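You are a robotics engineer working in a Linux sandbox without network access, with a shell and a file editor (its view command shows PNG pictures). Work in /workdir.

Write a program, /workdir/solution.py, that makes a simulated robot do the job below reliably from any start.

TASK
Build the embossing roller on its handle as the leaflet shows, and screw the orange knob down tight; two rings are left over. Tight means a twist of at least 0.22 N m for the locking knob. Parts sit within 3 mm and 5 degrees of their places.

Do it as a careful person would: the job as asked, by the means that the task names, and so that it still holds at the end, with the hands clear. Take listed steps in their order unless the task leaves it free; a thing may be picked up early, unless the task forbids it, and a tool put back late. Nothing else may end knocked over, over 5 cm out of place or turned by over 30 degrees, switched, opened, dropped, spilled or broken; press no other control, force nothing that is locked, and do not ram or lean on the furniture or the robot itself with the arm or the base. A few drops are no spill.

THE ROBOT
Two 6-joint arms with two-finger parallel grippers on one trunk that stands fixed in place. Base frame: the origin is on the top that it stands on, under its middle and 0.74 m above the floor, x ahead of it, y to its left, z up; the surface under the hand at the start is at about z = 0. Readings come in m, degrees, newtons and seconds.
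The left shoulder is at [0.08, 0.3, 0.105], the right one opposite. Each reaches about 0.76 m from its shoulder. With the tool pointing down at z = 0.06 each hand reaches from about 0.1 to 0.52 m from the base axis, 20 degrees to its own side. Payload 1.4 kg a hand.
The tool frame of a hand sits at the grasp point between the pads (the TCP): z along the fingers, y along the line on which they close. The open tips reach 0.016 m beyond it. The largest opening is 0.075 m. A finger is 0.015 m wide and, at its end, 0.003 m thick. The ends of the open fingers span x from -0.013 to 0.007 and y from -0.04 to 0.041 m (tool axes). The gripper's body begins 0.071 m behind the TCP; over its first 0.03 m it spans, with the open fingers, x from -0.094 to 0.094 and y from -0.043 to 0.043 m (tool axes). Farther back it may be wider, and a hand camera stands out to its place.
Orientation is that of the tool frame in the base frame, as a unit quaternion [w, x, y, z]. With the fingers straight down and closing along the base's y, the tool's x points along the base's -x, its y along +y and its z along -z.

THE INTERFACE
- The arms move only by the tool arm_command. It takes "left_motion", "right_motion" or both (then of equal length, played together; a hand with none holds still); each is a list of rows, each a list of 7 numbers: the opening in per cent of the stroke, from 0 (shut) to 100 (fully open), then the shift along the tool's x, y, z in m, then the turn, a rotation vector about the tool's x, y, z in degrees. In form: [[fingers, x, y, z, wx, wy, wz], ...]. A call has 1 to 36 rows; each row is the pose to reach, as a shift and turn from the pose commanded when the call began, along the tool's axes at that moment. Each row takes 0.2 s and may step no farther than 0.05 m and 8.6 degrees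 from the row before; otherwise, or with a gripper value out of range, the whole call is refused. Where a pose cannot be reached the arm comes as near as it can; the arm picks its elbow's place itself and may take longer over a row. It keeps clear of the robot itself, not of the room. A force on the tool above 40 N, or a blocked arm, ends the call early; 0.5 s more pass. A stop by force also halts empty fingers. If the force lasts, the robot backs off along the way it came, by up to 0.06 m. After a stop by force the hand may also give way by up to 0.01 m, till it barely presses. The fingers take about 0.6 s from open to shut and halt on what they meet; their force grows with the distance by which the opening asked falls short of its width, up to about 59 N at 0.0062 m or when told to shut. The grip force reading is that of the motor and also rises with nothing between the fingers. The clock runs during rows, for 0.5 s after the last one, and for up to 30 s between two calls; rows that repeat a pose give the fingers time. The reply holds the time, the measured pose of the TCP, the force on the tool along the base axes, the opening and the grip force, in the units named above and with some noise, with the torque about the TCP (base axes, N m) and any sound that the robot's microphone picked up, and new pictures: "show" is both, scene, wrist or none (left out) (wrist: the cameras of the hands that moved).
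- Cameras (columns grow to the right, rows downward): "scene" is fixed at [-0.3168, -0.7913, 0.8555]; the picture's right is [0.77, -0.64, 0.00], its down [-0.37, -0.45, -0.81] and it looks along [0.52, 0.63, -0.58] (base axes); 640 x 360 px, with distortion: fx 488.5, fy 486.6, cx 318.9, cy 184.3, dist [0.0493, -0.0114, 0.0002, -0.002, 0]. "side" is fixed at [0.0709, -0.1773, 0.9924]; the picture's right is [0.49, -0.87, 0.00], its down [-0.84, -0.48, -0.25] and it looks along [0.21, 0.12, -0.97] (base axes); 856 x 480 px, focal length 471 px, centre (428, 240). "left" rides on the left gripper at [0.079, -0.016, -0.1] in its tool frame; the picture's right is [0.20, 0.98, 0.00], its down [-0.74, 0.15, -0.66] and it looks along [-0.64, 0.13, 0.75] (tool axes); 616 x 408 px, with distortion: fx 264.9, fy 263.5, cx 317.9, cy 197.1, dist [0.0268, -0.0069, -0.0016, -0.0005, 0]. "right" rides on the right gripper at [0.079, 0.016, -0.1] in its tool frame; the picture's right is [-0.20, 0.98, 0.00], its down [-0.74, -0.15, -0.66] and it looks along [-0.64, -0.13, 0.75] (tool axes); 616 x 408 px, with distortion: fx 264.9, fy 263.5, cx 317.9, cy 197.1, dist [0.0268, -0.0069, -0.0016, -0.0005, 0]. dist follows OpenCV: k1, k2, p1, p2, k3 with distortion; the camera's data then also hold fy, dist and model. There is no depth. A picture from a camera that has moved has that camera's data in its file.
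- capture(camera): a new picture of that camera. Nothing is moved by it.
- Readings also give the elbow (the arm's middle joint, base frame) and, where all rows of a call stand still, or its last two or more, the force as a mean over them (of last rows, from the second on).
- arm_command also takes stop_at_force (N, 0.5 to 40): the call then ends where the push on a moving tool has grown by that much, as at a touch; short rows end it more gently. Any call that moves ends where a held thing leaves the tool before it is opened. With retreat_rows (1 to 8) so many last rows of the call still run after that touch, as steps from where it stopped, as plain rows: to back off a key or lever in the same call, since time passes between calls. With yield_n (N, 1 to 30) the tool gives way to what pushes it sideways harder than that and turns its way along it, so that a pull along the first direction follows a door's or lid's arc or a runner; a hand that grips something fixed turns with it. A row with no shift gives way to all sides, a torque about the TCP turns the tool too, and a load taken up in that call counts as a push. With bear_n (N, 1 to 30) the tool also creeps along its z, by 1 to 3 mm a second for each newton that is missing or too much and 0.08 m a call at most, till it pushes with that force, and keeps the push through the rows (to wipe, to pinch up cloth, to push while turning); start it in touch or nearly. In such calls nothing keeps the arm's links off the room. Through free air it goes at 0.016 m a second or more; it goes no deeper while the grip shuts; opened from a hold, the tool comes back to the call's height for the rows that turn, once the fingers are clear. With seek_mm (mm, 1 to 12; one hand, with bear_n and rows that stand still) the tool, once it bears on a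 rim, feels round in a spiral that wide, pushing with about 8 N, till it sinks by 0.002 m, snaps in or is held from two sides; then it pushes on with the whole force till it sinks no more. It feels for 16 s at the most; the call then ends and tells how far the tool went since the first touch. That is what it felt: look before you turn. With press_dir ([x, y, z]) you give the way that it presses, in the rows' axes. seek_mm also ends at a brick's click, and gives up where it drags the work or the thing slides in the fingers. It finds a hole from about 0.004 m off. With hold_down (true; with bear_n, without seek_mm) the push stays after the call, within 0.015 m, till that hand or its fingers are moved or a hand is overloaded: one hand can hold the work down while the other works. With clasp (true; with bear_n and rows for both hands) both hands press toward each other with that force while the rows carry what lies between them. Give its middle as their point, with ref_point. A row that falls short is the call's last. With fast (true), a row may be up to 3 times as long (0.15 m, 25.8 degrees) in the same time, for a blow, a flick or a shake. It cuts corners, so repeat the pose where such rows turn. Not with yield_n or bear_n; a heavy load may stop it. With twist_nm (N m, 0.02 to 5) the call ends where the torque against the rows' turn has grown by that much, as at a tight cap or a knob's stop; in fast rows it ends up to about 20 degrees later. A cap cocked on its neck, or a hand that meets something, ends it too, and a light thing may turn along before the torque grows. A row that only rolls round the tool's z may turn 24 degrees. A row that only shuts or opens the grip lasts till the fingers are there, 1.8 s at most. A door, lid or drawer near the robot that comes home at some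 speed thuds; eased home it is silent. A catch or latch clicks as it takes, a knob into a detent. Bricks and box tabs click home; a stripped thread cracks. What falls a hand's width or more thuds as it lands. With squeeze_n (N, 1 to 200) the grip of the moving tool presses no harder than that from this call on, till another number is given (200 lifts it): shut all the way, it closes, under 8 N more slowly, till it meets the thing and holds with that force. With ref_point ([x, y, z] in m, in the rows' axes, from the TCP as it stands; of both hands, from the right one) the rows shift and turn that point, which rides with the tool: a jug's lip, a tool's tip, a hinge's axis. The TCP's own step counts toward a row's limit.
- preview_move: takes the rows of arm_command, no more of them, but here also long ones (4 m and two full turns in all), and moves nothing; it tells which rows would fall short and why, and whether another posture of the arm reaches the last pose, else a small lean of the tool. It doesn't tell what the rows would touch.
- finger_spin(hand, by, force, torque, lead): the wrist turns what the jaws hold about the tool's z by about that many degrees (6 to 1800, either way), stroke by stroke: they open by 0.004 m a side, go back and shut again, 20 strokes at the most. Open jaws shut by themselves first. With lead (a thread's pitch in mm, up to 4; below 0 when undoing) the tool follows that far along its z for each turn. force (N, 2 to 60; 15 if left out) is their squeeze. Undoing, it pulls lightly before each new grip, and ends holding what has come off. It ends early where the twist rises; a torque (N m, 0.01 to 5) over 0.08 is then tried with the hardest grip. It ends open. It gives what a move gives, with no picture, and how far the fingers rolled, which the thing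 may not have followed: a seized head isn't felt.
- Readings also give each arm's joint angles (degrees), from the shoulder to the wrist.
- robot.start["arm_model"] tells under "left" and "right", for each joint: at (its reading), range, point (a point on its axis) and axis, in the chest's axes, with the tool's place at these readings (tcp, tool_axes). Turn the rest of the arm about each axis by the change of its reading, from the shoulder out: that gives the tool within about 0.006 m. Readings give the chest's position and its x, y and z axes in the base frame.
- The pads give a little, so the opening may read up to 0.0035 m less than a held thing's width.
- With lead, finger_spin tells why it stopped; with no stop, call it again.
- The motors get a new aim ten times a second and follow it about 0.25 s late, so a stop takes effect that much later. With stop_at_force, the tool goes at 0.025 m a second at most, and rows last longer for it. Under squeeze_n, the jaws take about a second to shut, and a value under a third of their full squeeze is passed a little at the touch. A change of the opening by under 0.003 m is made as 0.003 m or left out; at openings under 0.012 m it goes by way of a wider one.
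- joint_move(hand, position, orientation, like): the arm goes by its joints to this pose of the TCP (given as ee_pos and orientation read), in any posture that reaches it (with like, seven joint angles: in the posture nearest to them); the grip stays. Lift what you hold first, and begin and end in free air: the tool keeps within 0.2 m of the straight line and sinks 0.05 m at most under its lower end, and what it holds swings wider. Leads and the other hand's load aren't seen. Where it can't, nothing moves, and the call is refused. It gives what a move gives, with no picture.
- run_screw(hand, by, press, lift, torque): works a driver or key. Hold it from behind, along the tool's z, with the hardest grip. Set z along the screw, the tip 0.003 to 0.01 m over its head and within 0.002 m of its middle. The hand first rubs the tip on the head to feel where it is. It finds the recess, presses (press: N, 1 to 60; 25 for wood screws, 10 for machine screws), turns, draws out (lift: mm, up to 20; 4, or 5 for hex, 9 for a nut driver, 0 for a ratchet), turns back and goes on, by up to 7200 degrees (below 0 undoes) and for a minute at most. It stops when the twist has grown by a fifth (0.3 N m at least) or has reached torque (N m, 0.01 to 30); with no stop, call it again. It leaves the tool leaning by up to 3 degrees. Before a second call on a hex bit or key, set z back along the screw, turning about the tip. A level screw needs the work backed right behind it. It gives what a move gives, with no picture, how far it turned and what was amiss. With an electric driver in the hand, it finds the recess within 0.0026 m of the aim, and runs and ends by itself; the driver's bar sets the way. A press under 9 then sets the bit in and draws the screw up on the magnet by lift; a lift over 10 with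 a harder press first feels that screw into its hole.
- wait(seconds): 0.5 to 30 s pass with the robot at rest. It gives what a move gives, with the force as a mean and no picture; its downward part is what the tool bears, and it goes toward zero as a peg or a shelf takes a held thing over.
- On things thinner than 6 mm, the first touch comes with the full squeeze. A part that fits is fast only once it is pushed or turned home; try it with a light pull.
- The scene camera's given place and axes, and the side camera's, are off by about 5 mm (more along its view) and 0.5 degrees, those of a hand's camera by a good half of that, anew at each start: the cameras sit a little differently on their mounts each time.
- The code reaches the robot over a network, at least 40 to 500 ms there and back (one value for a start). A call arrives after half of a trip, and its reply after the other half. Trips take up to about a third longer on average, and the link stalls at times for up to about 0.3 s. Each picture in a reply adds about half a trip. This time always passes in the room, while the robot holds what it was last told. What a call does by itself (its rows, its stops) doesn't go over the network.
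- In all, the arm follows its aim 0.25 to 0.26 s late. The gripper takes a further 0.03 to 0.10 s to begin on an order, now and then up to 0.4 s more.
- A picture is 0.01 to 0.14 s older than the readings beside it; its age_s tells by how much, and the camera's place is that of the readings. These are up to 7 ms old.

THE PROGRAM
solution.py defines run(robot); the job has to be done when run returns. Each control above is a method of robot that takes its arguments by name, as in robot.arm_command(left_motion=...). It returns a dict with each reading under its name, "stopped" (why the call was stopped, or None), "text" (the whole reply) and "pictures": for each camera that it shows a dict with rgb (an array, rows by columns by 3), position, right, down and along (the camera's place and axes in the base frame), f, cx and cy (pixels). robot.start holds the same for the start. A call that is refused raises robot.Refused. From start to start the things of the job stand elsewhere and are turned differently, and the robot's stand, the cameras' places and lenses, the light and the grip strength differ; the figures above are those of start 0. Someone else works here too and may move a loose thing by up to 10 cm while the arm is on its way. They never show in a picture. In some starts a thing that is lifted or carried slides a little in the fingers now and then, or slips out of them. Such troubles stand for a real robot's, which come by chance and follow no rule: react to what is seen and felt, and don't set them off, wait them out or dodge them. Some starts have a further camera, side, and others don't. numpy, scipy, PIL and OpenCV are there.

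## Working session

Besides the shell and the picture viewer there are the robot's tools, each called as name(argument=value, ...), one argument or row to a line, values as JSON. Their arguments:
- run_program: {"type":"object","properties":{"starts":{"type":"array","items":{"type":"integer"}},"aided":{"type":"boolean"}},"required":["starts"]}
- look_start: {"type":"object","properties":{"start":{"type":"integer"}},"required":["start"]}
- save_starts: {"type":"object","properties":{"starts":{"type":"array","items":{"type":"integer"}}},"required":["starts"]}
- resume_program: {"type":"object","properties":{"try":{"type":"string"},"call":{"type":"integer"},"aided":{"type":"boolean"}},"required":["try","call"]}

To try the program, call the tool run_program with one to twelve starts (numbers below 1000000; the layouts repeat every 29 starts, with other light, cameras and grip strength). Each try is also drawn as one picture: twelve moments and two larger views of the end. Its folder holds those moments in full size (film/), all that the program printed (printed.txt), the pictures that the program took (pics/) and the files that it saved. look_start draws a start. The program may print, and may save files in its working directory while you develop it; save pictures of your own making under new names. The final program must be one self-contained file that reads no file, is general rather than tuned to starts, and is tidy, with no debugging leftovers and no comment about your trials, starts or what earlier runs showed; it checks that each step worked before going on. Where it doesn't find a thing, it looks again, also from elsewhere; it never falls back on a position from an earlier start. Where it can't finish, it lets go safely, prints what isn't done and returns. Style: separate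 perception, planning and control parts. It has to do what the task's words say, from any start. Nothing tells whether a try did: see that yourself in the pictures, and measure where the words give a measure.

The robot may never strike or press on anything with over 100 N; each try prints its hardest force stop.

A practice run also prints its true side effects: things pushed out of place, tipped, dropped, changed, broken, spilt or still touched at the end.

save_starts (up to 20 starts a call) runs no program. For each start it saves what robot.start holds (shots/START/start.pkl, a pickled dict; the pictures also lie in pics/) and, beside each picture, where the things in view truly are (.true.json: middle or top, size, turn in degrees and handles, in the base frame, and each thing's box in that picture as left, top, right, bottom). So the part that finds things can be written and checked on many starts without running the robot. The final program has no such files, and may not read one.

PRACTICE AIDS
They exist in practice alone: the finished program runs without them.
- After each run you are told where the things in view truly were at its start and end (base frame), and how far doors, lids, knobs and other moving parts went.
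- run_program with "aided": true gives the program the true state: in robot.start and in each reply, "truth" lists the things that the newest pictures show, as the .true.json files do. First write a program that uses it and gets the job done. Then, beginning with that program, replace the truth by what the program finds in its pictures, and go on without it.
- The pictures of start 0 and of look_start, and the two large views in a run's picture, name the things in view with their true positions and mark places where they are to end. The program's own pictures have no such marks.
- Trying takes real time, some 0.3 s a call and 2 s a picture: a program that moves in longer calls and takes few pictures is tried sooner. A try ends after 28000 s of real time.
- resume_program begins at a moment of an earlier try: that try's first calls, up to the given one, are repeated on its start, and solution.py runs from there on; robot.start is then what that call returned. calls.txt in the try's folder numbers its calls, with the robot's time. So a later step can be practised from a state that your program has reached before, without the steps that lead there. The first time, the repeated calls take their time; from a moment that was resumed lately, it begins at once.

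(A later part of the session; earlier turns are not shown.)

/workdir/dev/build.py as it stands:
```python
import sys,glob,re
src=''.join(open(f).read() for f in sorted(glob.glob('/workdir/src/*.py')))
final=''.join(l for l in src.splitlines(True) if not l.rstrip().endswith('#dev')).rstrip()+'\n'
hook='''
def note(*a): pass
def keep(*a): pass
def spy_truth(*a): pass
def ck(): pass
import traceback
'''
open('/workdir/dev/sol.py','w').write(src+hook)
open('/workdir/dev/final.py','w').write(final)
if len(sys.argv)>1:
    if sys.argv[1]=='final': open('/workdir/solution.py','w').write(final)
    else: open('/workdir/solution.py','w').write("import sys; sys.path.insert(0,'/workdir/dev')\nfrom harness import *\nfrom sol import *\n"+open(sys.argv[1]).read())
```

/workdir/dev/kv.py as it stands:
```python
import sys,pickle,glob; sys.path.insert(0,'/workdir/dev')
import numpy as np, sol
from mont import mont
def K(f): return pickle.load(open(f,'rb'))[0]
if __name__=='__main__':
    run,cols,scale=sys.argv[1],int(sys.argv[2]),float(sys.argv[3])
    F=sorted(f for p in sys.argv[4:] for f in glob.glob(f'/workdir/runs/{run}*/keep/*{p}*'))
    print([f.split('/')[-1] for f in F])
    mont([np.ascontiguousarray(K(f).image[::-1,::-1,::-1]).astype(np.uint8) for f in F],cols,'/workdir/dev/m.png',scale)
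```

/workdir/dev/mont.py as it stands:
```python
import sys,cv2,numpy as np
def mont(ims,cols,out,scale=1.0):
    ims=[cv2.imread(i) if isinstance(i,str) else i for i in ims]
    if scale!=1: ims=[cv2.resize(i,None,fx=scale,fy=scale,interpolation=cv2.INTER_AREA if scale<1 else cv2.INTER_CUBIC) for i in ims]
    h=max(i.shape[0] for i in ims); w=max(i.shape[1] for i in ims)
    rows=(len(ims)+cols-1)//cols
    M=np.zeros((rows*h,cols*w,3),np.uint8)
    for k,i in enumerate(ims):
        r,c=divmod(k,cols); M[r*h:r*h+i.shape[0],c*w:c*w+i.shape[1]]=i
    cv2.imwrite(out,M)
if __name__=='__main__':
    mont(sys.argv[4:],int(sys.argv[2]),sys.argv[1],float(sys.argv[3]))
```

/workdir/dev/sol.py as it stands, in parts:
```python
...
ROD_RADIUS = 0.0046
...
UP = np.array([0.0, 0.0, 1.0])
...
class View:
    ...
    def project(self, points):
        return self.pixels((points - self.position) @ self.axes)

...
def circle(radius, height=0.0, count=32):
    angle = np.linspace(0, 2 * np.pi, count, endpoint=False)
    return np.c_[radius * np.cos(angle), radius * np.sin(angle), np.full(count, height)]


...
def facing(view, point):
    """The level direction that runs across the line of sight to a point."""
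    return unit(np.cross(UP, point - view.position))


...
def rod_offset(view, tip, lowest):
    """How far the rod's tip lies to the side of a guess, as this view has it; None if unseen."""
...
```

```bash
cd /workdir; grep -E "stroke True|tighten|sweep|gap|[A-Z]{4}|reply|regrip|settled" runs/030_start310/dev.txt | cut -c1-110; cd dev; python3 z17.py 030
```

```text
[499 t957] knob gap 0.009621 ([], [])
[500 t962] sweep 37 18
[503 t972] regrip err [0.9638 0.6554 1.1252]
[508 t986] regrip err [1.5058 0.6309 0.7148]
[512 t1002] regrip err [2.5517 0.6198 0.771 ]
[516 t1015] regrip err [1.3063 0.6268 2.0223]
[520 t1028] regrip err [ 1.9334 -0.113   1.37  ]
[524 t1043] regrip err [ 2.3283 -0.0249  1.274 ]
[528 t1058] regrip err [1.7771 0.6554 1.369 ]
[532 t1072] regrip err [ 1.5494 -0.3346  2.0529]
[536 t1086] regrip err [ 1.937  -0.1705  1.2916]
[540 t1101] regrip err [1.5019 0.5473 1.8379]
[544 t1116] regrip err [ 1.6651 -0.2295  1.8388]
[548 t1131] regrip err [ 1.1725 -0.2418  1.3585]
[552 t1145] regrip err [ 2.413  -0.0168  1.6185]
[556 t1160] regrip err [ 2.5236 -0.1364  1.9792]
[560 t1175] regrip err [ 1.4162 -0.0166  1.5747]
[564 t1189] regrip err [2.7616 0.6259 2.3551]
[569 t1204] regrip err [1.3771 0.2465 1.976 ]
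[573 t1218] regrip err [0.8663 0.254  1.8265]
[577 t1234] regrip err [ 1.6129 -0.486   1.9171]
[581 t1249] regrip err [1.859  0.3447 1.892 ]
[585 t1264] regrip err [1.8546 0.1391 1.5902]
[589 t1277] regrip err [1.8843 0.5379 2.0537]
[593 t1291] regrip err [2.3425 0.1228 2.2828]
[597 t1305] regrip err [1.9492 0.0672 1.581 ]
[599 t1314]    reply: arm_command stopped in row 21 (right hand): the torque grew by the amount asked; the com
[599 t1314] stroke True 0.08 0.035 [1.3 0.9 1. ] [2.1 1.4 5.6]
[601 t1319] regrip err [ 1.4815  1.0578 -2.2654]
[604 t1323] tighten 0.39 0.0347 [3.2 1.1 4.5] [-0.5  2.7  2.5]
[605 t1325] tighten 0.55 0.0347 [2.5 1.4 3.5] [-0.4  2.8  2.5]
[606 t1326] tighten 0.65 0.0347 [2.1 0.7 3.9] [-0.6  3.1  2.4]
[610 t1332] final gap 0.0007174
[610 t1332] LOCKED 0.65
[614 t1341] regrip err [ 1.9366  1.1038 -1.2496]
[616 t1344]    reply: arm_command stopped in row 4 (right hand): the torque grew by the amount asked; the comm
[616 t1344] stroke True -0.04 0.035 [-2.7 -1.4 -0.7] [ 1.9 -1.8  2.3]
[618 t1349] regrip err [ 0.2808  0.9587 -2.0981]
[621 t1352] tighten 0.21 0.0347 [2.9 2.  4.9] [-1.2  1.4  2.2]
[622 t1354] tighten 0.6 0.0347 [ 2.8 -0.2  3.2] [-2.  2.  2.]
[626 t1360] final gap 0.0008239
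[626 t1360] LOCKED AGAIN 0.6
030_start310/0504_regrip0.pkl knob ahead,left,foot over tip [-1.2  1.  -0.8]
030_start310/0565_regrip0.pkl knob ahead,left,foot over tip [-0.8  2.6 -3.7]
030_start310/0602_regrip14.pkl knob ahead,left,foot over tip [-1.2 -0.6 -3. ]
030_start310/0619_regrip14.pkl knob ahead,left,foot over tip [-0.2 -1.  -2.2]
```

```bash
cd /workdir/dev; python3 build.py full.py; cat ../solution.py; df -h /workdir | tail -1; nproc; uptime
```

```text
import sys; sys.path.insert(0,'/workdir/dev')
from harness import *
from sol import *
def run(robot):
    robot=Spy(robot)
    try: sol.run(robot)
    except Exception: robot.note('CRASH',traceback.format_exc())
    robot.note('END')
/dev/vda        252G  7.5G   74G  10% /
2
 04:51:01 up  2:01,  0 users,  load average: 0.00, 0.02, 0.00
```

run_program(
  starts=[406,407,408,409,410,411,412,413,414,415,416,417],
)

```text
start 406: the program ran to its end; ended at 1440 s after 646 calls; force stops 0; side effects: none; picture: runs/031_start406/film.png
truly, at the start (base frame, m): zigzag ring middle [0.362, -0.143, 0.005], turned 32.0 degrees; spacer ring middle [0.261, 0.094, 0.005], turned 97.0 degrees; stitch ring middle [0.242, -0.246, 0.005], turned -2.0 degrees; pearl ring middle [0.436, 0.278, 0.006], turned -29.0 degrees; fluted ring middle [0.478, 0.118, 0.01], turned 127.0 degrees; pearl ring middle [0.129, -0.121, 0.006], turned 123.0 degrees; stitch ring middle [0.352, 0.097, 0.005], turned -166.0 degrees; spacer ring middle [0.44, -0.106, 0.005], turned 146.0 degrees; zigzag ring middle [0.29, 0.235, 0.005], turned -5.0 degrees; locking knob middle [0.297, 0.004, 0.012], turned -50.0 degrees; rope ring middle [0.445, -0.224, 0.006], turned 63.0 degrees; l-letter tile middle [0.404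, 0.396, 0.011], turned -97.0 degrees; rope ring middle [0.449, 0.197, 0.006], turned 100.0 degrees; y-letter tile middle [0.338, 0.396, 0.011], turned 179.0 degrees; y-letter tile middle [0.464, 0.393, 0.011], turned 98.0 degrees; i-letter tile middle [0.4, 0.448, 0.011], turned 178.0 degrees
truly, at the end (base frame, m): zigzag ring middle [0.385, -0.011, 0.092], turned 42.0 degrees; spacer ring middle [0.385, -0.01, 0.172], turned 63.0 degrees; stitch ring middle [0.385, -0.01, 0.163], turned 57.0 degrees; pearl ring middle [0.385, -0.01, 0.121], turned -74.0 degrees; fluted ring middle [0.385, -0.01, 0.137], turned 104.0 degrees; pearl ring middle [0.385, -0.01, 0.153], turned 161.0 degrees; stitch ring middle [0.385, -0.01, 0.11], turned -168.0 degrees; spacer ring middle [0.385, -0.01, 0.101], turned 155.0 degrees; zigzag ring middle [0.385, -0.01, 0.182], turned -39.0 degrees; locking knob middle [0.385, -0.01, 0.198], turned -117.0 degrees; h-letter tile middle [0.272, 0.392, 0.011], turned -89.0 degrees; v-letter tile middle [0.277, 0.45, 0.011], turned 93.0 degrees; y-letter tile middle [0.338, 0.396, 0.011], turned 179.0 degrees; b-letter tile middle [0.338, 0.45, 0.011], turned -97.0 degrees; l-letter tile middle [0.404, 0.396, 0.011], turned -97.0 degrees; i-letter tile middle [0.4, 0.448, 0.011], turned 178.0 degrees
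The spacer no longer lies where it was seen.
The roller is built and its knob is tight; the twist read 0.60 N m.

start 407: the program ran to its end; ended at 1337 s after 578 calls; force stops 0; side effects: none; picture: runs/031_start407/film.png
truly, at the start (base frame, m): zigzag ring middle [0.272, -0.101, 0.005], turned 4.0 degrees; spacer ring middle [0.36, 0.178, 0.005], turned 115.0 degrees; stitch ring middle [0.321, -0.197, 0.005], turned -91.0 degrees; pearl ring middle [0.416, 0.284, 0.006], turned 146.0 degrees; fluted ring middle [0.448, 0.067, 0.01], turned -131.0 degrees; pearl ring middle [0.204, 0.001, 0.006], turned -33.0 degrees; stitch ring middle [0.297, 0.037, 0.005], turned -51.0 degrees; spacer ring middle [0.478, -0.048, 0.005], turned -11.0 degrees; zigzag ring middle [0.2, 0.145, 0.005], turned -8.0 degrees; locking knob middle [0.356, -0.351, 0.012], turned -74.0 degrees; rope ring middle [0.445, -0.224, 0.006], turned 63.0 degrees; l-letter tile middle [0.404, 0.396, 0.011], turned -97.0 degrees; rope ring middle [0.449, 0.197, 0.006], turned 100.0 degrees; y-letter tile middle [0.464, 0.393, 0.011], turned 98.0 degrees; y-letter tile middle [0.338, 0.396, 0.011], turned 179.0 degrees; i-letter tile middle [0.4, 0.448, 0.011], turned 178.0 degrees
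truly, at the end (base frame, m): zigzag ring middle [0.385, -0.01, 0.092], turned 1.0 degrees; spacer ring middle [0.385, -0.01, 0.101], turned 91.0 degrees; stitch ring middle [0.385, -0.01, 0.163], turned -75.0 degrees; pearl ring middle [0.385, -0.01, 0.121], turned 101.0 degrees; fluted ring middle [0.385, -0.01, 0.137], turned 173.0 degrees; pearl ring middle [0.385, -0.01, 0.153], turned -57.0 degrees; stitch ring middle [0.385, -0.01, 0.11], turned -64.0 degrees; spacer ring middle [0.385, -0.01, 0.172], turned -5.0 degrees; zigzag ring middle [0.385, -0.01, 0.182], turned -46.0 degrees; locking knob middle [0.385, -0.01, 0.198], turned -44.0 degrees; h-letter tile middle [0.272, 0.392, 0.011], turned -89.0 degrees; y-letter tile middle [0.338, 0.396, 0.011], turned 179.0 degrees; v-letter tile middle [0.277, 0.45, 0.011], turned 93.0 degrees; b-letter tile middle [0.338, 0.45, 0.011], turned -97.0 degrees; l-letter tile middle [0.404, 0.396, 0.011], turned -97.0 degrees; i-letter tile middle [0.4, 0.448, 0.011], turned 178.0 degrees
The stitch no longer lies where it was seen.
The roller is built and its knob is tight; the twist read 0.59 N m.

start 408: the program ran to its end; ended at 1581 s after 738 calls; force stops 0; side effects: none; picture: runs/031_start408/film.png
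truly, at the start (base frame, m): zigzag ring middle [0.333, -0.067, 0.005], turned -88.0 degrees; spacer ring middle [0.194, 0.133, 0.005], turned 119.0 degrees; stitch ring middle [0.249, -0.216, 0.005], turned -62.0 degrees; pearl ring middle [0.324, 0.318, 0.006], turned -154.0 degrees; fluted ring middle [0.416, 0.15, 0.01], turned -151.0 degrees; pearl ring middle [0.272, 0.029, 0.006], turned -83.0 degrees; stitch ring middle [0.313, 0.176, 0.005], turned -48.0 degrees; spacer ring middle [0.414, -0.055, 0.005], turned 84.0 degrees; zigzag ring middle [0.151, 0.234, 0.005], turned -59.0 degrees; locking knob middle [0.193, 0.051, 0.012], turned -68.0 degrees; rope ring middle [0.399, 0.247, 0.006], turned 100.0 degrees; rope ring middle [0.395, -0.174, 0.006], turned 63.0 degrees; y-letter tile middle [0.414, 0.443, 0.011], turned 98.0 degrees; l-letter tile middle [0.354, 0.446, 0.011], turned -97.0 degrees; y-letter tile middle [0.288, 0.446, 0.011], turned 179.0 degrees; p-letter tile middle [0.419, 0.498, 0.011], turned 0.0 degrees
truly, at the end (base frame, m): zigzag ring middle [0.335, 0.04, 0.092], turned -80.0 degrees; spacer ring middle [0.335, 0.04, 0.172], turned 90.0 degrees; stitch ring middle [0.335, 0.04, 0.163], turned -41.0 degrees; pearl ring middle [0.335, 0.04, 0.121], turned 155.0 degrees; fluted ring middle [0.335, 0.04, 0.137], turned -175.0 degrees; pearl ring middle [0.335, 0.04, 0.153], turned -54.0 degrees; stitch ring middle [0.335, 0.04, 0.11], turned -71.0 degrees; spacer ring middle [0.335, 0.04, 0.101], turned 100.0 degrees; zigzag ring middle [0.335, 0.04, 0.182], turned -131.0 degrees; locking knob middle [0.335, 0.04, 0.198], turned -119.0 degrees; y-letter tile middle [0.288, 0.446, 0.011], turned 179.0 degrees; h-letter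 tile middle [0.222, 0.442, 0.011], turned -89.0 degrees; l-letter tile middle [0.354, 0.446, 0.011], turned -97.0 degrees; b-letter tile middle [0.288, 0.5, 0.011], turned -97.0 degrees; v-letter tile middle [0.227, 0.5, 0.011], turned 93.0 degrees; i-letter tile middle [0.35, 0.498, 0.011], turned 178.0 degrees
The zigzag could not be seated on the rod.
The roller is built and its knob is tight; the twist read 0.57 N m.

start 409: the program ran to its end; ended at 1336 s after 638 calls; force stops 0; side effects: none; picture: runs/031_start409/film.png
truly, at the start (base frame, m): zigzag ring middle [0.27, -0.039, 0.005], turned 18.0 degrees; spacer ring middle [0.226, 0.061, 0.005], turned 115.0 degrees; stitch ring middle [0.232, -0.217, 0.005], turned -53.0 degrees; pearl ring middle [0.361, 0.193, 0.006], turned 24.0 degrees; fluted ring middle [0.474, 0.097, 0.01], turned -148.0 degrees; pearl ring middle [0.177, -0.049, 0.006], turned 108.0 degrees; stitch ring middle [0.377, 0.08, 0.005], turned -14.0 degrees; spacer ring middle [0.488, -0.012, 0.005], turned 65.0 degrees; zigzag ring middle [0.238, 0.286, 0.005], turned -140.0 degrees; locking knob middle [0.092, -0.089, 0.012], turned 84.0 degrees; rope ring middle [0.445, -0.224, 0.006], turned 63.0 degrees; l-letter tile middle [0.404, 0.396, 0.011], turned -97.0 degrees; rope ring middle [0.449, 0.197, 0.006], turned 100.0 degrees; y-letter tile middle [0.338, 0.396, 0.011], turned 179.0 degrees; y-letter tile middle [0.464, 0.393, 0.011], turned 98.0 degrees; i-letter tile middle [0.4, 0.448, 0.011], turned 178.0 degrees
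truly, at the end (base frame, m): zigzag ring middle [0.385, -0.01, 0.092], turned 6.0 degrees; spacer ring middle [0.385, -0.01, 0.101], turned 88.0 degrees; stitch ring middle [0.385, -0.01, 0.163], turned -28.0 degrees; pearl ring middle [0.385, -0.01, 0.153], turned -2.0 degrees; fluted ring middle [0.385, -0.01, 0.137], turned -139.0 degrees; pearl ring middle [0.385, -0.01, 0.121], turned 130.0 degrees; stitch ring middle [0.385, -0.01, 0.11], turned 13.0 degrees; spacer ring middle [0.385, -0.01, 0.172], turned 60.0 degrees; zigzag ring middle [0.385, -0.01, 0.182], turned -142.0 degrees; locking knob middle [0.385, -0.01, 0.198], turned 116.0 degrees; h-letter tile middle [0.272, 0.392, 0.011], turned -89.0 degrees; y-letter tile middle [0.338, 0.396, 0.011], turned 179.0 degrees; l-letter tile middle [0.404, 0.396, 0.011], turned -97.0 degrees; i-letter tile middle [0.4, 0.448, 0.011], turned 178.0 degrees; y-letter tile middle [0.464, 0.393, 0.011], turned 98.0 degrees; p-letter tile middle [0.469, 0.448, 0.011], turned 0.0 degrees
The fingers did not get the fluted.
The roller is built and its knob is tight; the twist read 0.61 N m.

start 410: the program ran to its end; ended at 1390 s after 599 calls; force stops 0; side effects: none; picture: runs/031_start410/film.png
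truly, at the start (base frame, m): zigzag ring middle [0.266, -0.055, 0.005], turned -147.0 degrees; spacer ring middle [0.225, 0.096, 0.005], turned 107.0 degrees; stitch ring middle [0.35, -0.189, 0.005], turned -133.0 degrees; pearl ring middle [0.36, 0.181, 0.006], turned -137.0 degrees; fluted ring middle [0.465, 0.09, 0.01], turned -128.0 degrees; pearl ring middle [0.173, -0.13, 0.006], turned 20.0 degrees; stitch ring middle [0.354, 0.092, 0.005], turned 23.0 degrees; spacer ring middle [0.432, -0.144, 0.005], turned -176.0 degrees; zigzag ring middle [0.258, 0.202, 0.005], turned -24.0 degrees; locking knob middle [0.268, 0.015, 0.012], turned 83.0 degrees; rope ring middle [0.445, -0.224, 0.006], turned 63.0 degrees; l-letter tile middle [0.404, 0.396, 0.011], turned -97.0 degrees; rope ring middle [0.449, 0.197, 0.006], turned 100.0 degrees; y-letter tile middle [0.338, 0.396, 0.011], turned 179.0 degrees; y-letter tile middle [0.464, 0.393, 0.011], turned 98.0 degrees; i-letter tile middle [0.4, 0.448, 0.011], turned 178.0 degrees
truly, at the end (base frame, m): zigzag ring middle [0.385, -0.01, 0.092], turned -158.0 degrees; spacer ring middle [0.385, -0.01, 0.172], turned 73.0 degrees; stitch ring middle [0.385, -0.01, 0.11], turned -115.0 degrees; pearl ring middle [0.385, -0.011, 0.121], turned -163.0 degrees; fluted ring middle [0.385, -0.01, 0.137], turned -147.0 degrees; pearl ring middle [0.385, -0.01, 0.153], turned 49.0 degrees; stitch ring middle [0.385, -0.01, 0.163], turned 32.0 degrees; spacer ring middle [0.385, -0.01, 0.101], turned -158.0 degrees; zigzag ring middle [0.385, -0.01, 0.182], turned -17.0 degrees; locking knob middle [0.385, -0.01, 0.198], turned 79.0 degrees; h-letter tile middle [0.272, 0.392, 0.011], turned -89.0 degrees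; v-letter tile middle [0.277, 0.45, 0.011], turned 93.0 degrees; y-letter tile middle [0.338, 0.396, 0.011], turned 179.0 degrees; b-letter tile middle [0.338, 0.45, 0.011], turned -97.0 degrees; l-letter tile middle [0.404, 0.396, 0.011], turned -97.0 degrees; i-letter tile middle [0.4, 0.448, 0.011], turned 178.0 degrees
The roller is built and its knob is tight; the twist read 0.61 N m.

start 411: the program ran to its end; ended at 1489 s after 620 calls; force stops 0; side effects: none; picture: runs/031_start411/film.png
truly, at the start (base frame, m): zigzag ring middle [0.302, -0.19, 0.005], turned -35.0 degrees; spacer ring middle [0.268, 0.012, 0.005], turned 152.0 degrees; stitch ring middle [0.267, -0.313, 0.005], turned -151.0 degrees; pearl ring middle [0.342, 0.222, 0.006], turned 105.0 degrees; fluted ring middle [0.436, 0.126, 0.01], turned -4.0 degrees; pearl ring middle [0.2, -0.151, 0.006], turned 48.0 degrees; stitch ring middle [0.349, 0.103, 0.005], turned -67.0 degrees; spacer ring middle [0.47, -0.039, 0.005], turned 13.0 degrees; zigzag ring middle [0.182, 0.076, 0.005], turned -70.0 degrees; locking knob middle [0.471, 0.026, 0.012], turned 135.0 degrees; rope ring middle [0.445, -0.224, 0.006], turned 63.0 degrees; l-letter tile middle [0.404, 0.396, 0.011], turned -97.0 degrees; rope ring middle [0.449, 0.197, 0.006], turned 100.0 degrees; y-letter tile middle [0.338, 0.396, 0.011], turned 179.0 degrees; y-letter tile middle [0.464, 0.393, 0.011], turned 98.0 degrees; i-letter tile middle [0.4, 0.448, 0.011], turned 178.0 degrees
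truly, at the end (base frame, m): zigzag ring middle [0.385, -0.011, 0.182], turned -30.0 degrees; spacer ring middle [0.385, -0.011, 0.101], turned 157.0 degrees; stitch ring middle [0.385, -0.01, 0.163], turned -71.0 degrees; pearl ring middle [0.385, -0.011, 0.121], turned 72.0 degrees; fluted ring middle [0.385, -0.011, 0.137], turned 5.0 degrees; pearl ring middle [0.385, -0.011, 0.153], turned 72.0 degrees; stitch ring middle [0.385, -0.011, 0.11], turned -79.0 degrees; spacer ring middle [0.385, -0.011, 0.172], turned 0.0 degrees; zigzag ring middle [0.385, -0.011, 0.092], turned -105.0 degrees; locking knob middle [0.385, -0.01, 0.198], turned 134.0 degrees; h-letter tile middle [0.272, 0.392, 0.011], turned -89.0 degrees; v-letter tile middle [0.277, 0.45, 0.011], turned 93.0 degrees; y-letter tile middle [0.338, 0.396, 0.011], turned 179.0 degrees; b-letter tile middle [0.338, 0.45, 0.011], turned -97.0 degrees; l-letter tile middle [0.404, 0.396, 0.011], turned -97.0 degrees; i-letter tile middle [0.4, 0.448, 0.011], turned 178.0 degrees
The spacer could not be seated on the rod.
The roller is built and its knob is tight; the twist read 0.59 N m.

start 412: the program ran to its end; ended at 1491 s after 604 calls; force stops 0; side effects: none; picture: runs/031_start412/film.png
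truly, at the start (base frame, m): zigzag ring middle [0.19, 0.027, 0.005], turned 87.0 degrees; spacer ring middle [0.263, 0.197, 0.005], turned 107.0 degrees; stitch ring middle [0.281, -0.173, 0.005], turned -68.0 degrees; pearl ring middle [0.242, 0.335, 0.006], turned 8.0 degrees; fluted ring middle [0.385, 0.141, 0.01], turned -100.0 degrees; pearl ring middle [0.188, -0.085, 0.006], turned -129.0 degrees; stitch ring middle [0.245, 0.098, 0.005], turned -104.0 degrees; spacer ring middle [0.432, -0.053, 0.005], turned -127.0 degrees; zigzag ring middle [0.158, 0.144, 0.005], turned 25.0 degrees; locking knob middle [0.298, -0.248, 0.012], turned 162.0 degrees; rope ring middle [0.399, 0.247, 0.006], turned 100.0 degrees; rope ring middle [0.395, -0.174, 0.006], turned 63.0 degrees; y-letter tile middle [0.414, 0.443, 0.011], turned 98.0 degrees; l-letter tile middle [0.354, 0.446, 0.011], turned -97.0 degrees; y-letter tile middle [0.288, 0.446, 0.011], turned 179.0 degrees; p-letter tile middle [0.419, 0.498, 0.011], turned 0.0 degrees
truly, at the end (base frame, m): zigzag ring middle [0.335, 0.04, 0.092], turned 66.0 degrees; spacer ring middle [0.335, 0.04, 0.172], turned 89.0 degrees; stitch ring middle [0.335, 0.04, 0.163], turned -31.0 degrees; pearl ring middle [0.335, 0.04, 0.153], turned -9.0 degrees; fluted ring middle [0.335, 0.04, 0.137], turned -118.0 degrees; pearl ring middle [0.335, 0.04, 0.121], turned -104.0 degrees; stitch ring middle [0.335, 0.04, 0.11], turned -153.0 degrees; spacer ring middle [0.335, 0.04, 0.101], turned -112.0 degrees; zigzag ring middle [0.335, 0.04, 0.182], turned -15.0 degrees; locking knob middle [0.335, 0.04, 0.198], turned 168.0 degrees; y-letter tile middle [0.288, 0.446, 0.011], turned 179.0 degrees; h-letter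 tile middle [0.222, 0.442, 0.011], turned -89.0 degrees; b-letter tile middle [0.288, 0.5, 0.011], turned -97.0 degrees; v-letter tile middle [0.227, 0.5, 0.011], turned 93.0 degrees; l-letter tile middle [0.354, 0.446, 0.011], turned -97.0 degrees; i-letter tile middle [0.35, 0.498, 0.011], turned 178.0 degrees
The stitch no longer lies where it was seen.
The roller is built and its knob is tight; the twist read 0.61 N m.

start 413: the program ran to its end; ended at 1376 s after 636 calls; force stops 0; side effects: none; picture: runs/031_start413/film.png
truly, at the start (base frame, m): zigzag ring middle [0.309, -0.087, 0.005], turned -163.0 degrees; spacer ring middle [0.24, 0.225, 0.005], turned 110.0 degrees; stitch ring middle [0.284, -0.193, 0.005], turned -32.0 degrees; pearl ring middle [0.232, 0.362, 0.006], turned -51.0 degrees; fluted ring middle [0.394, 0.154, 0.01], turned -128.0 degrees; pearl ring middle [0.206, 0.078, 0.006], turned -11.0 degrees; stitch ring middle [0.314, 0.169, 0.005], turned 72.0 degrees; spacer ring middle [0.374, -0.077, 0.005], turned -27.0 degrees; zigzag ring middle [0.121, 0.194, 0.005], turned 28.0 degrees; locking knob middle [0.18, -0.138, 0.012], turned -67.0 degrees; rope ring middle [0.399, 0.247, 0.006], turned 100.0 degrees; rope ring middle [0.395, -0.174, 0.006], turned 63.0 degrees; y-letter tile middle [0.414, 0.443, 0.011], turned 98.0 degrees; l-letter tile middle [0.354, 0.446, 0.011], turned -97.0 degrees; y-letter tile middle [0.288, 0.446, 0.011], turned 179.0 degrees; p-letter tile middle [0.419, 0.498, 0.011], turned 0.0 degrees
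truly, at the end (base frame, m): zigzag ring middle [0.335, 0.039, 0.092], turned 172.0 degrees; spacer ring middle [0.335, 0.04, 0.172], turned 82.0 degrees; stitch ring middle [0.335, 0.04, 0.163], turned -14.0 degrees; pearl ring middle [0.335, 0.04, 0.153], turned -160.0 degrees; fluted ring middle [0.335, 0.04, 0.137], turned -153.0 degrees; pearl ring middle [0.335, 0.04, 0.121], turned -33.0 degrees; stitch ring middle [0.335, 0.04, 0.11], turned 53.0 degrees; spacer ring middle [0.335, 0.039, 0.101], turned -19.0 degrees; zigzag ring middle [0.335, 0.04, 0.182], turned -42.0 degrees; locking knob middle [0.335, 0.04, 0.198], turned -65.0 degrees; y-letter tile middle [0.288, 0.446, 0.011], turned 179.0 degrees; h-letter tile middle [0.222, 0.442, 0.011], turned -89.0 degrees; l-letter tile middle [0.354, 0.446, 0.011], turned -97.0 degrees; b-letter tile middle [0.288, 0.5, 0.011], turned -97.0 degrees; v-letter tile middle [0.227, 0.5, 0.011], turned 93.0 degrees; i-letter tile middle [0.35, 0.498, 0.011], turned 178.0 degrees
The fingers did not get the zigzag.
The zigzag no longer lies where it was seen.
The fingers did not get the zigzag.
The roller is built and its knob is tight; the twist read 0.57 N m.

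start 414: the program ran to its end; ended at 1378 s after 667 calls; force stops 0; side effects: none; picture: runs/031_start414/film.png
truly, at the start (base frame, m): zigzag ring middle [0.362, -0.16, 0.005], turned 83.0 degrees; spacer ring middle [0.268, 0.127, 0.005], turned -70.0 degrees; stitch ring middle [0.249, -0.186, 0.005], turned 75.0 degrees; pearl ring middle [0.359, 0.215, 0.006], turned -160.0 degrees; fluted ring middle [0.472, -0.005, 0.01], turned -76.0 degrees; pearl ring middle [0.199, -0.094, 0.006], turned -152.0 degrees; stitch ring middle [0.249, 0.029, 0.005], turned 114.0 degrees; spacer ring middle [0.483, -0.134, 0.005], turned -111.0 degrees; zigzag ring middle [0.189, 0.117, 0.005], turned 173.0 degrees; locking knob middle [0.289, -0.307, 0.012], turned -57.0 degrees; rope ring middle [0.445, -0.224, 0.006], turned 63.0 degrees; l-letter tile middle [0.404, 0.396, 0.011], turned -97.0 degrees; rope ring middle [0.449, 0.197, 0.006], turned 100.0 degrees; y-letter tile middle [0.338, 0.396, 0.011], turned 179.0 degrees; y-letter tile middle [0.464, 0.393, 0.011], turned 98.0 degrees; i-letter tile middle [0.4, 0.448, 0.011], turned 178.0 degrees
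truly, at the end (base frame, m): zigzag ring middle [0.385, -0.01, 0.092], turned 100.0 degrees; spacer ring middle [0.385, -0.01, 0.101], turned -73.0 degrees; stitch ring middle [0.385, -0.01, 0.163], turned 113.0 degrees; pearl ring middle [0.385, -0.01, 0.121], turned 168.0 degrees; fluted ring middle [0.385, -0.01, 0.137], turned -81.0 degrees; pearl ring middle [0.385, -0.01, 0.153], turned -127.0 degrees; stitch ring middle [0.385, -0.01, 0.11], turned 125.0 degrees; spacer ring middle [0.385, -0.01, 0.172], turned -92.0 degrees; zigzag ring middle [0.385, -0.01, 0.182], turned 137.0 degrees; locking knob middle [0.385, -0.01, 0.198], turned -12.0 degrees; v-letter tile middle [0.277, 0.45, 0.011], turned 93.0 degrees; y-letter tile middle [0.338, 0.396, 0.011], turned 179.0 degrees; b-letter tile middle [0.338, 0.45, 0.011], turned -97.0 degrees; l-letter tile middle [0.404, 0.396, 0.011], turned -97.0 degrees; i-letter tile middle [0.4, 0.448, 0.011], turned 178.0 degrees; icing stamp middle [0.365, 0.6, 0.017], turned -90.0 degrees
The fluted could not be seated on the rod.
The roller is built and its knob is tight; the twist read 0.59 N m.

start 415: the program ran to its end; ended at 1359 s after 632 calls; force stops 0; side effects: none; picture: runs/031_start415/film.png
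truly, at the start (base frame, m): zigzag ring middle [0.228, -0.121, 0.005], turned -106.0 degrees; spacer ring middle [0.127, -0.011, 0.005], turned 142.0 degrees; stitch ring middle [0.259, -0.196, 0.005], turned -98.0 degrees; pearl ring middle [0.315, 0.09, 0.006], turned 170.0 degrees; fluted ring middle [0.446, 0.046, 0.01], turned -135.0 degrees; pearl ring middle [0.138, -0.099, 0.006], turned -34.0 degrees; stitch ring middle [0.232, -0.001, 0.005], turned -14.0 degrees; spacer ring middle [0.454, -0.152, 0.005], turned -3.0 degrees; zigzag ring middle [0.239, 0.207, 0.005], turned 18.0 degrees; locking knob middle [0.392, -0.111, 0.012], turned 102.0 degrees; y-letter tile middle [0.414, 0.343, 0.011], turned 98.0 degrees; l-letter tile middle [0.354, 0.346, 0.011], turned -97.0 degrees; rope ring middle [0.395, -0.274, 0.006], turned 63.0 degrees; p-letter tile middle [0.419, 0.398, 0.011], turned 0.0 degrees; i-letter tile middle [0.35, 0.398, 0.011], turned 178.0 degrees; y-letter tile middle [0.288, 0.346, 0.011], turned 179.0 degrees
truly, at the end (base frame, m): zigzag ring middle [0.335, -0.06, 0.092], turned -89.0 degrees; spacer ring middle [0.335, -0.06, 0.172], turned -163.0 degrees; stitch ring middle [0.335, -0.06, 0.163], turned -57.0 degrees; pearl ring middle [0.335, -0.06, 0.153], turned 140.0 degrees; fluted ring middle [0.335, -0.06, 0.137], turned -180.0 degrees; pearl ring middle [0.335, -0.06, 0.121], turned -10.0 degrees; stitch ring middle [0.335, -0.06, 0.11], turned -8.0 degrees; spacer ring middle [0.335, -0.06, 0.101], turned 38.0 degrees; zigzag ring middle [0.335, -0.059, 0.182], turned -15.0 degrees; locking knob middle [0.335, -0.06, 0.198], turned 124.0 degrees; b-letter tile middle [0.288, 0.4, 0.011], turned -97.0 degrees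; i-letter tile middle [0.35, 0.398, 0.011], turned 178.0 degrees; y-letter tile middle [0.288, 0.346, 0.011], turned 179.0 degrees; l-letter tile middle [0.354, 0.346, 0.011], turned -97.0 degrees; h-letter tile middle [0.222, 0.342, 0.011], turned -89.0 degrees; p-letter tile middle [0.419, 0.398, 0.011], turned 0.0 degrees
The zigzag no longer lies where it was seen.
The roller is built and its knob is tight; the twist read 0.59 N m.

start 416: the program ran to its end; ended at 1359 s after 611 calls; force stops 0; side effects: none; picture: runs/031_start416/film.png
truly, at the start (base frame, m): zigzag ring middle [0.357, -0.109, 0.005], turned -79.0 degrees; spacer ring middle [0.301, 0.062, 0.005], turned 155.0 degrees; stitch ring middle [0.245, -0.205, 0.005], turned 18.0 degrees; pearl ring middle [0.352, 0.127, 0.006], turned 14.0 degrees; fluted ring middle [0.489, 0.086, 0.01], turned -80.0 degrees; pearl ring middle [0.326, -0.209, 0.006], turned 149.0 degrees; stitch ring middle [0.419, 0.089, 0.005], turned -88.0 degrees; spacer ring middle [0.465, -0.141, 0.005], turned -79.0 degrees; zigzag ring middle [0.186, 0.102, 0.005], turned 38.0 degrees; locking knob middle [0.281, -0.064, 0.012], turned 166.0 degrees; rope ring middle [0.445, -0.224, 0.006], turned 63.0 degrees; l-letter tile middle [0.404, 0.396, 0.011], turned -97.0 degrees; rope ring middle [0.449, 0.197, 0.006], turned 100.0 degrees; y-letter tile middle [0.338, 0.396, 0.011], turned 179.0 degrees; y-letter tile middle [0.464, 0.393, 0.011], turned 98.0 degrees; i-letter tile middle [0.4, 0.448, 0.011], turned 178.0 degrees
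truly, at the end (base frame, m): zigzag ring middle [0.385, -0.01, 0.092], turned -79.0 degrees; spacer ring middle [0.385, -0.01, 0.101], turned 154.0 degrees; stitch ring middle [0.385, -0.01, 0.163], turned 44.0 degrees; pearl ring middle [0.385, -0.01, 0.121], turned 0.0 degrees; fluted ring middle [0.385, -0.01, 0.137], turned -100.0 degrees; pearl ring middle [0.385, -0.01, 0.153], turned 168.0 degrees; stitch ring middle [0.385, -0.01, 0.11], turned -92.0 degrees; spacer ring middle [0.385, -0.01, 0.172], turned -59.0 degrees; zigzag ring middle [0.385, -0.01, 0.182], turned 6.0 degrees; locking knob middle [0.385, -0.01, 0.198], turned 143.0 degrees; h-letter tile middle [0.272, 0.392, 0.011], turned -89.0 degrees; y-letter tile middle [0.338, 0.396, 0.011], turned 179.0 degrees; b-letter tile middle [0.338, 0.45, 0.011], turned -97.0 degrees; l-letter tile middle [0.404, 0.396, 0.011], turned -97.0 degrees; i-letter tile middle [0.4, 0.448, 0.011], turned 178.0 degrees; icing stamp middle [0.365, 0.6, 0.017], turned -90.0 degrees
The roller is built and its knob is tight; the twist read 0.56 N m.

start 417: the program ran to its end; ended at 1313 s after 605 calls; force stops 0; side effects: none; picture: runs/031_start417/film.png
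truly, at the start (base frame, m): zigzag ring middle [0.337, -0.155, 0.005], turned 97.0 degrees; spacer ring middle [0.361, 0.153, 0.005], turned -33.0 degrees; stitch ring middle [0.359, -0.256, 0.005], turned 137.0 degrees; pearl ring middle [0.343, 0.223, 0.006], turned -93.0 degrees; fluted ring middle [0.463, 0.02, 0.01], turned -131.0 degrees; pearl ring middle [0.247, -0.245, 0.006], turned -8.0 degrees; stitch ring middle [0.312, 0.058, 0.005], turned -15.0 degrees; spacer ring middle [0.42, -0.151, 0.005], turned 91.0 degrees; zigzag ring middle [0.21, 0.218, 0.005], turned 27.0 degrees; locking knob middle [0.308, -0.071, 0.012], turned 49.0 degrees; rope ring middle [0.445, -0.224, 0.006], turned 63.0 degrees; l-letter tile middle [0.404, 0.396, 0.011], turned -97.0 degrees; rope ring middle [0.449, 0.197, 0.006], turned 100.0 degrees; y-letter tile middle [0.338, 0.396, 0.011], turned 179.0 degrees; y-letter tile middle [0.464, 0.393, 0.011], turned 98.0 degrees; i-letter tile middle [0.4, 0.448, 0.011], turned 178.0 degrees
truly, at the end (base frame, m): zigzag ring middle [0.385, -0.01, 0.092], turned 112.0 degrees; spacer ring middle [0.385, -0.01, 0.101], turned -51.0 degrees; stitch ring middle [0.385, -0.009, 0.163], turned 168.0 degrees; pearl ring middle [0.385, -0.009, 0.121], turned -120.0 degrees; fluted ring middle [0.385, -0.009, 0.137], turned -161.0 degrees; pearl ring middle [0.385, -0.009, 0.153], turned 56.0 degrees; stitch ring middle [0.385, -0.009, 0.11], turned -16.0 degrees; spacer ring middle [0.385, -0.009, 0.172], turned 108.0 degrees; zigzag ring middle [0.385, -0.009, 0.182], turned -8.0 degrees; locking knob middle [0.385, -0.01, 0.198], turned 30.0 degrees; h-letter tile middle [0.272, 0.392, 0.011], turned -89.0 degrees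; v-letter tile middle [0.277, 0.45, 0.011], turned 93.0 degrees; y-letter tile middle [0.338, 0.396, 0.011], turned 179.0 degrees; b-letter tile middle [0.338, 0.45, 0.011], turned -97.0 degrees; l-letter tile middle [0.404, 0.396, 0.011], turned -97.0 degrees; i-letter tile middle [0.4, 0.448, 0.011], turned 178.0 degrees
The roller is built and its knob is tight; the twist read 0.59 N m.
```

```bash
cd /workdir; python3 dev/summ.py 031 | sed -E 's/<[0-9]+:None[^>]*>/OOR/g; s/ [a-z]{4}[LR]:[12]\/[123]//g' | cut -c1-520; for d in runs/031*; do echo "$d settled $(grep -c 'settled err' $d/dev.txt) | $(grep 'stroke True' $d/dev.txt | cut -d']' -f2 | cut -c14-26 | tr '\n' ';')"; done
```

```text
031_start406 parts12 spacL <78:NOT SEEN> pearL:2/4 stitR:1/4 parts5 knobL gap0.0099 gap0.0002 <646:END> strokes 26 tight 9 0.52 0.54 0.6
031_start407 parts13 stitL <113:NOT SEEN> knobR gap0.0088 gap0.0004 <578:END> strokes 26 tight 7 0.51 0.54 0.59
031_start408 parts12 pearR(s-40p38c1.9):1/2 stitL:2/5 zigzL(s60p-8c6.9) OOR setdown zigzL <458:BLOCKED [0.3355 0.0354> <472:BLOCKED [0.3336 0.037 > <492:BLOCKED [0.3369 0.0352> <506:BLOCKED [0.3253 0.0433> <517:BLOCKED [0.3306 0.0371> <519:NOT SEATED slid> setdown zigzL:1/5 knobR gap0.0099 gap0.0010 <738:END> strokes 24 tight 9 0.47 0.52 0.57
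031_start409 parts12 flutL <251:NOT BETWEEN FINGERS> flutL pearL:1/5 knobL gap0.0113 gap0.0016 <638:END> strokes 26 tight 2 0.38 0.61
031_start410 parts12 pearL:2/4 flutL:1/4 pearL:2/4 spacR:2/4 knobL gap0.0111 gap0.0013 <599:END> strokes 24 tight 4 0.47 0.53 0.61
031_start411 parts12 pearL:1/4 spacR <364:NOT SEATED slid> setdown zigzR:1/4 knobL gap0.0098 gap0.0009 <620:END> strokes 25 tight 9 0.49 0.55 0.59
031_start412 parts12 stitL <125:NOT SEEN> pearL:2/5 pearL:1/6 spacL:1/4 knobR gap0.0099 gap0.0007 <604:END> strokes 24 tight 7 0.47 0.55 0.61
031_start413 parts12 zigzR <47:NOT BETWEEN FINGERS> zigzL <51:NOT SEEN> spacR:3/4 zigzR(s30p35c2.2) OOR OOR OOR zigzR(s20p35c3.5) zigzR(s30p35c4.2):1/2 knobL gap0.0101 gap0.0004 <636:END> strokes 24 tight 4 0.45 0.49 0.57
031_start414 parts12 zigzR:2/4 spacL:1/4 flutR(s10p28c2.4) <255:NOT SEATED slid> setdown stitR:1/6 knobR gap0.0104 gap0.0013 <667:END> strokes 24 tight 5 0.5 0.52 0.59
031_start415 parts13 knobR(s-40p16c1.8) setdown zigzL:3/2 pearR(s10p28c2.0):2/2 zigzL <432:NOT SEEN> knobR gap0.0089 gap-1.223 <632:END> strokes 24 tight 6 0.48 0.5 0.59
031_start416 parts12 stitL:3/2 knobR gap0.0092 gap0.0005 <611:END> strokes 24 tight 3 0.4 0.51 0.56
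031_start417 parts12 flutL(s20p16c1.9) setdown knobR gap0.0102 gap0.0010 <605:END> strokes 26 tight 3 0.22 0.53 0.59
runs/031_start406 settled 5 | 0.25 0.0351 [;
runs/031_start407 settled 0 | -0.03 0.0348 ;
runs/031_start408 settled 1 | 0.28 0.0349 [;
runs/031_start409 settled 1 | 0 0.0351 [ 1.;
runs/031_start410 settled 0 | 0.37 0.0352 [;
runs/031_start411 settled 0 | -0.05 0.035 [;
runs/031_start412 settled 1 | 0.36 0.035 [-;
runs/031_start413 settled 1 | -0.03 0.035 [;
runs/031_start414 settled 5 | 0.37 0.0351 [;
runs/031_start415 settled 0 | 0.3 0.0352 [-;
runs/031_start416 settled 17 | 0.43 0.0349 [;
runs/031_start417 settled 0 | -0.07 0.0347 ;
```

```bash
cd /workdir; awk -F'[][ ]' '$2>=395 && $2<=520' runs/031_start408/dev.txt | grep -vE "sink|move|settle|slide|fit_outline" | cut -c1-130 | head -90; ls runs/031_start408/keep | awk -F_ '$1>=395 && $1<=560' | tr '\n' ' '
```

```text
[400 t780] touch z 6.518 miss [-0.1508 -1.1497]
[402 t783] width 0.0457 ahead 7.306
[403 t785] set down Part(kind='zigzag', place=array([ 0.131 , -0.0338]))
[414 t809] pick zigzag [ 0.131  -0.0338] left 0 28 0.001817
[416 t814] seen [-0.5084 -5.483 ]
[428 t830] touch z 5.869 miss [-2.4767  2.7125]
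[430 t833] width 0.0457 ahead -1.407
[433 t841] slid 0.2114 0.0457
[438 t853] slid 0.2351 0.0457
[438 t853] rod_offset 0.51005685 0.001698
[438 t853] rod_offset 0.590624 -0.006366
[438 t853] shift [ 7.618  -2.5684 -0.2275] true ([], [])
[441 t858] slid 0.2267 0.0457
[441 t858] rod_offset 0.5496669 0.0022
[441 t858] rod_offset 0.57700205 -0.007131
[441 t858] shift [1.7052 0.4028 0.3431] true ([], [])
[444 t863] slid 0.2243 0.0457
[444 t863] rod_offset 0.53127193 0.002123
[444 t863] rod_offset 0.6125284 0.0009655
[444 t863] shift [-5.5909  4.497  -0.3407] true ([], [])
[447 t868] slid 0.234 0.0457
[447 t868] rod_offset 0.5627087 0.001707
[447 t868] rod_offset 0.61249363 0.001046
[447 t868] shift [-1.5492  0.2721 -0.0316] true ([], [])
[450 t873] slid 0.2539 0.0457
[450 t873] rod_offset 0.5164162 0.001773
[450 t873] rod_offset 0.55990976 -0.007405
[450 t873] shift [ 6.1874 -4.2567 -0.3209] true ([], [])
[453 t878] slid 0.2468 0.0457
[453 t878] rod_offset 0.51509684 0.001902
[453 t878] rod_offset 0.5737907 -0.007704
[453 t878] shift [ 1.6082 -1.35    0.0368] true ([], [])
[458 t886] BLOCKED [0.3355 0.0354 0.2038]
[462 t893] slid 0.25 0.0457
[462 t893] rod_offset 0.52192235 0.003705
[462 t893] rod_offset 0.5756845 -0.008102
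[462 t893] shift [1.205  1.6745 0.7852] true ([], [])
[465 t898] slid 0.241 0.0457
[465 t898] rod_offset 0.5783207 0.001467
[465 t898] rod_offset 0.57006955 -0.007812
[465 t898] shift [ 0.0685 -2.6682  0.143 ] true ([], [])
[468 t903] slid 0.2488 0.0457
[468 t903] rod_offset 0.48892564 0.001787
[468 t903] rod_offset 0.54768986 -0.007601
[468 t903] shift [ 1.0702 -1.4999 -0.3474] true ([], [])
[472 t908] BLOCKED [0.3336 0.037  0.2036]
[476 t914] slid 0.243 0.0457
[476 t914] rod_offset 0.47011265 0.001804
[476 t914] rod_offset 0.56965566 0.000457
[476 t914] shift [-5.9186  3.0178 -0.3564] true ([], [])
[479 t919] slid 0.2522 0.0457
[479 t919] rod_offset 0.51933 0.002034
[479 t919] rod_offset 0.5530925 -0.007751
[479 t919] shift [ 5.5977 -1.9859 -0.4974] true ([], [])
[482 t924] slid 0.2515 0.0457
[482 t924] rod_offset 0.5526423 0.001547
[482 t924] rod_offset 0.5863245 -0.007873
[482 t924] shift [-1.2453 -0.0874  0.5702] true ([], [])
[485 t930] slid 0.2542 0.0457
[485 t930] rod_offset 0.5461624 0.003214
[485 t930] rod_offset 0.57170254 -0.008097
[485 t930] shift [0.2689 2.3671 0.2914] true ([], [])
[488 t935] slid 0.2631 0.0457
[488 t935] rod_offset 0.54380226 0.003196
[488 t935] rod_offset 0.5922423 -0.008149
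[488 t935] shift [-1.4875  1.4928  0.3016] true ([], [])
[492 t939] BLOCKED [0.3369 0.0352 0.2036]
[496 t946] slid 0.2586 0.0457
[496 t946] rod_offset 0.61180854 0.003471
[496 t946] rod_offset 0.5936715 -0.0001532
[496 t946] shift [-8.4112  5.8241 -0.3124] true ([], [])
[499 t951] slid 0.2482 0.0457
[499 t951] rod_offset 0.5537803 0.001389
[499 t951] rod_offset 0.62274027 0.0002938
[499 t951] shift [-0.3285 -2.3697 -1.6286] true ([], [])
[502 t956] slid 0.2587 0.0457
[502 t956] rod_offset 0.46959254 0.00156
[502 t956] rod_offset 0.5836207 0.0002237
[502 t956] shift [ 1.9366 -2.7233  0.2964] true ([], [])
[506 t961] BLOCKED [0.3253 0.0433 0.2033]
[510 t967] slid 0.2405 0.0457
[510 t967] rod_offset 0.43977684 0.001493
[510 t967] rod_offset 0.649819 -0.0002895
[510 t967] shift [ 4.0115 -4.7718  0.9046] true ([], [])
[513 t972] slid 0.2654 0.0457
[513 t972] rod_offset 0.52505296 0.001758
[513 t972] rod_offset 0.5849261 -0.0001162
[513 t972] shift [-3.0191  3.419   0.5989] true ([], [])
[517 t977] BLOCKED [0.3306 0.0371 0.2038]
[519 t982] NOT SEATED slid
0400_low_zigzag.pkl 0402_low_zigzag.pkl 0416_hover_zigzag.pkl 0428_low_zigzag.pkl 0430_low_zigzag.pkl 0433_high_zigzag.pkl 0438_own_zigzag.pkl 0441_own_zigzag.pkl 0444_own_zigzag.pkl 0447_own_zigzag.pkl 0450_own_zigzag.pkl 0453_own_zigzag.pkl 0462_own_zigzag.pkl 0465_own_zigzag.pkl 0468_own_zigzag.pkl 0476_own_zigzag.pkl 0479_own_zigzag.pkl 0482_own_zigzag.pkl 0485_own_zigzag.pkl 0488_own_zigzag.pkl 0496_own_zigzag.pkl 0499_own_zigzag.pkl 0502_own_zigzag.pkl 0510_own_zigzag.pkl 0513_own_zigzag.pkl 0537_hover_zigzag.pkl 0549_low_zigzag.pkl 0551_low_zigzag.pkl 0554_high_zigzag.pkl 0559_own_zigzag.pkl 
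```

```bash
cd /workdir; grep -vE "sink|move|settle|slide|fit_outline|rod_offset|slid|shift|regrip|stroke|tighten|close up|ring_on" runs/031_start413/dev.txt | grep -E "zigz|NOT|touch|width|reply|seen|new part|parts" | awk -F'[][ ]' '$2<=60 || $2>=380' | cut -c1-230 | head -50
```

```text
[34 t68] parts [('spacer', [0.236, 0.23]), ('knob', [0.186, -0.133]), ('pearl', [0.224, 0.367]), ('stitch', [0.314, 0.176]), ('zigzag', [0.314, -0.083]), ('rope', [0.395, 0.255]), ('stitch', [0.29, -0.188]), ('pearl', [0.208, 0.08
[34 t68] pick zigzag [ 0.3142 -0.0829] right 0 30 0.006203
[36 t87] seen [0.6219 3.637 ]
[47 t103] NOT BETWEEN FINGERS
[48 t106] pick zigzag [ 0.3148 -0.0793] left 20 28 0.3968
[51 t123] new part zigzag [ 0.28   -0.1278]
[51 t123] NOT SEEN
[51 t123] pick zigzag [ 0.28   -0.1278] right 30 30 0.3747
[54 t142] seen [-2.3257  5.5041]
[400 t782] pick zigzag [0.1185 0.1949] right 30 35 2.191
[403 t795] seen [-1.078   2.0421]
[406 t801]    reply: arm_command None ["right hand out of reach, approached as far as the arm can: row 3 (row 3: the arm would meet the robot's body; short by 0.014 m and 2.0 degrees)"]
[412 t809] touch z 31.68 miss [3.4017 7.267 ]
[414 t812]    reply: arm_command None ["right hand out of reach, approached as far as the arm can: row 2 (row 2: the arm would meet the robot's body; short by 0.007 m and 1.0 degrees)"]
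[419 t816] touch z 34.1 miss [4.0118 8.5953]
[426 t826] touch z 40.45 miss [4.2832 4.3711]
[428 t830]    reply: arm_command None ["right hand out of reach, approached as far as the arm can: row 9 (row 9: the arm would meet the robot's body; short by 0.009 m and 1.0 degrees)"]
[433 t834] touch z 53.89 miss [-4.4461  4.8593]
[436 t841] pick zigzag [0.1035 0.187 ] right 20 35 3.521
[438 t846] seen [17.223   9.7215]
[438 t846] pick zigzag [0.1207 0.1967] right 30 35 4.249
[440 t851] seen [ 0.0232 -0.2649]
[451 t869] touch z 7.325 miss [-2.7064 -0.9545]
[453 t872] width 0.0452 ahead -2.494
[475 t912] MOUNTED zigzag ([], [])
[478 t925] seen [ 1.5641 -8.7104]
[488 t941] touch z 4.506 miss [-7.4121  0.6256]
[497 t952] touch z 4.722 miss [-1.5394 -0.3162]
[499 t956] width 0.0353 ahead -0.6801
[618 t1343]    reply: arm_command stopped in row 21 (left hand): the torque grew by the amount asked; the commanded pose is now the measured one ['stopped in row 21 (left hand): the torque grew by the amount asked; the commanded p
```

```bash
cd /workdir/dev; cat > z18.py <<'EOF'
from kv import *
from sol import *
import cv2
sol.note=lambda *a:None
ims=[]
for f in sys.argv[1:]:
    own,side,top,w,tip,st=K(f)
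    for v in (own,side):
        o=rod_offset(v,tip,st+.003); c=v.project(tip).astype(int)
        im=np.ascontiguousarray(v.image[...,::-1]).clip(0,255).astype(np.uint8)
        im=cv2.resize(im,None,fx=4,fy=4,interpolation=cv2.INTER_CUBIC)
        cv2.circle(im,tuple(int(x) for x in v.project(tip)*4+2),4,(255,0,0),-1)
        if o is not None:
            for s in (-1,1):
                for d in (.003,.012):
                    cv2.circle(im,tuple(int(x) for x in v.project(tip+o-d*UP+s*ROD_RADIUS*facing(v,tip))*4+2),3,(0,0,255),-1)
        ims.append(im[4*c[1]-200:4*c[1]+240,4*c[0]-200:4*c[0]+200][::-1,::-1].copy())
mont(ims,4,'m.png',1)
EOF
D=../runs/031_start408/keep; python3 z18.py $D/0438_own* $D/0444_own* $D/0453_own* $D/0499_own*
```

```text
(no output)
```

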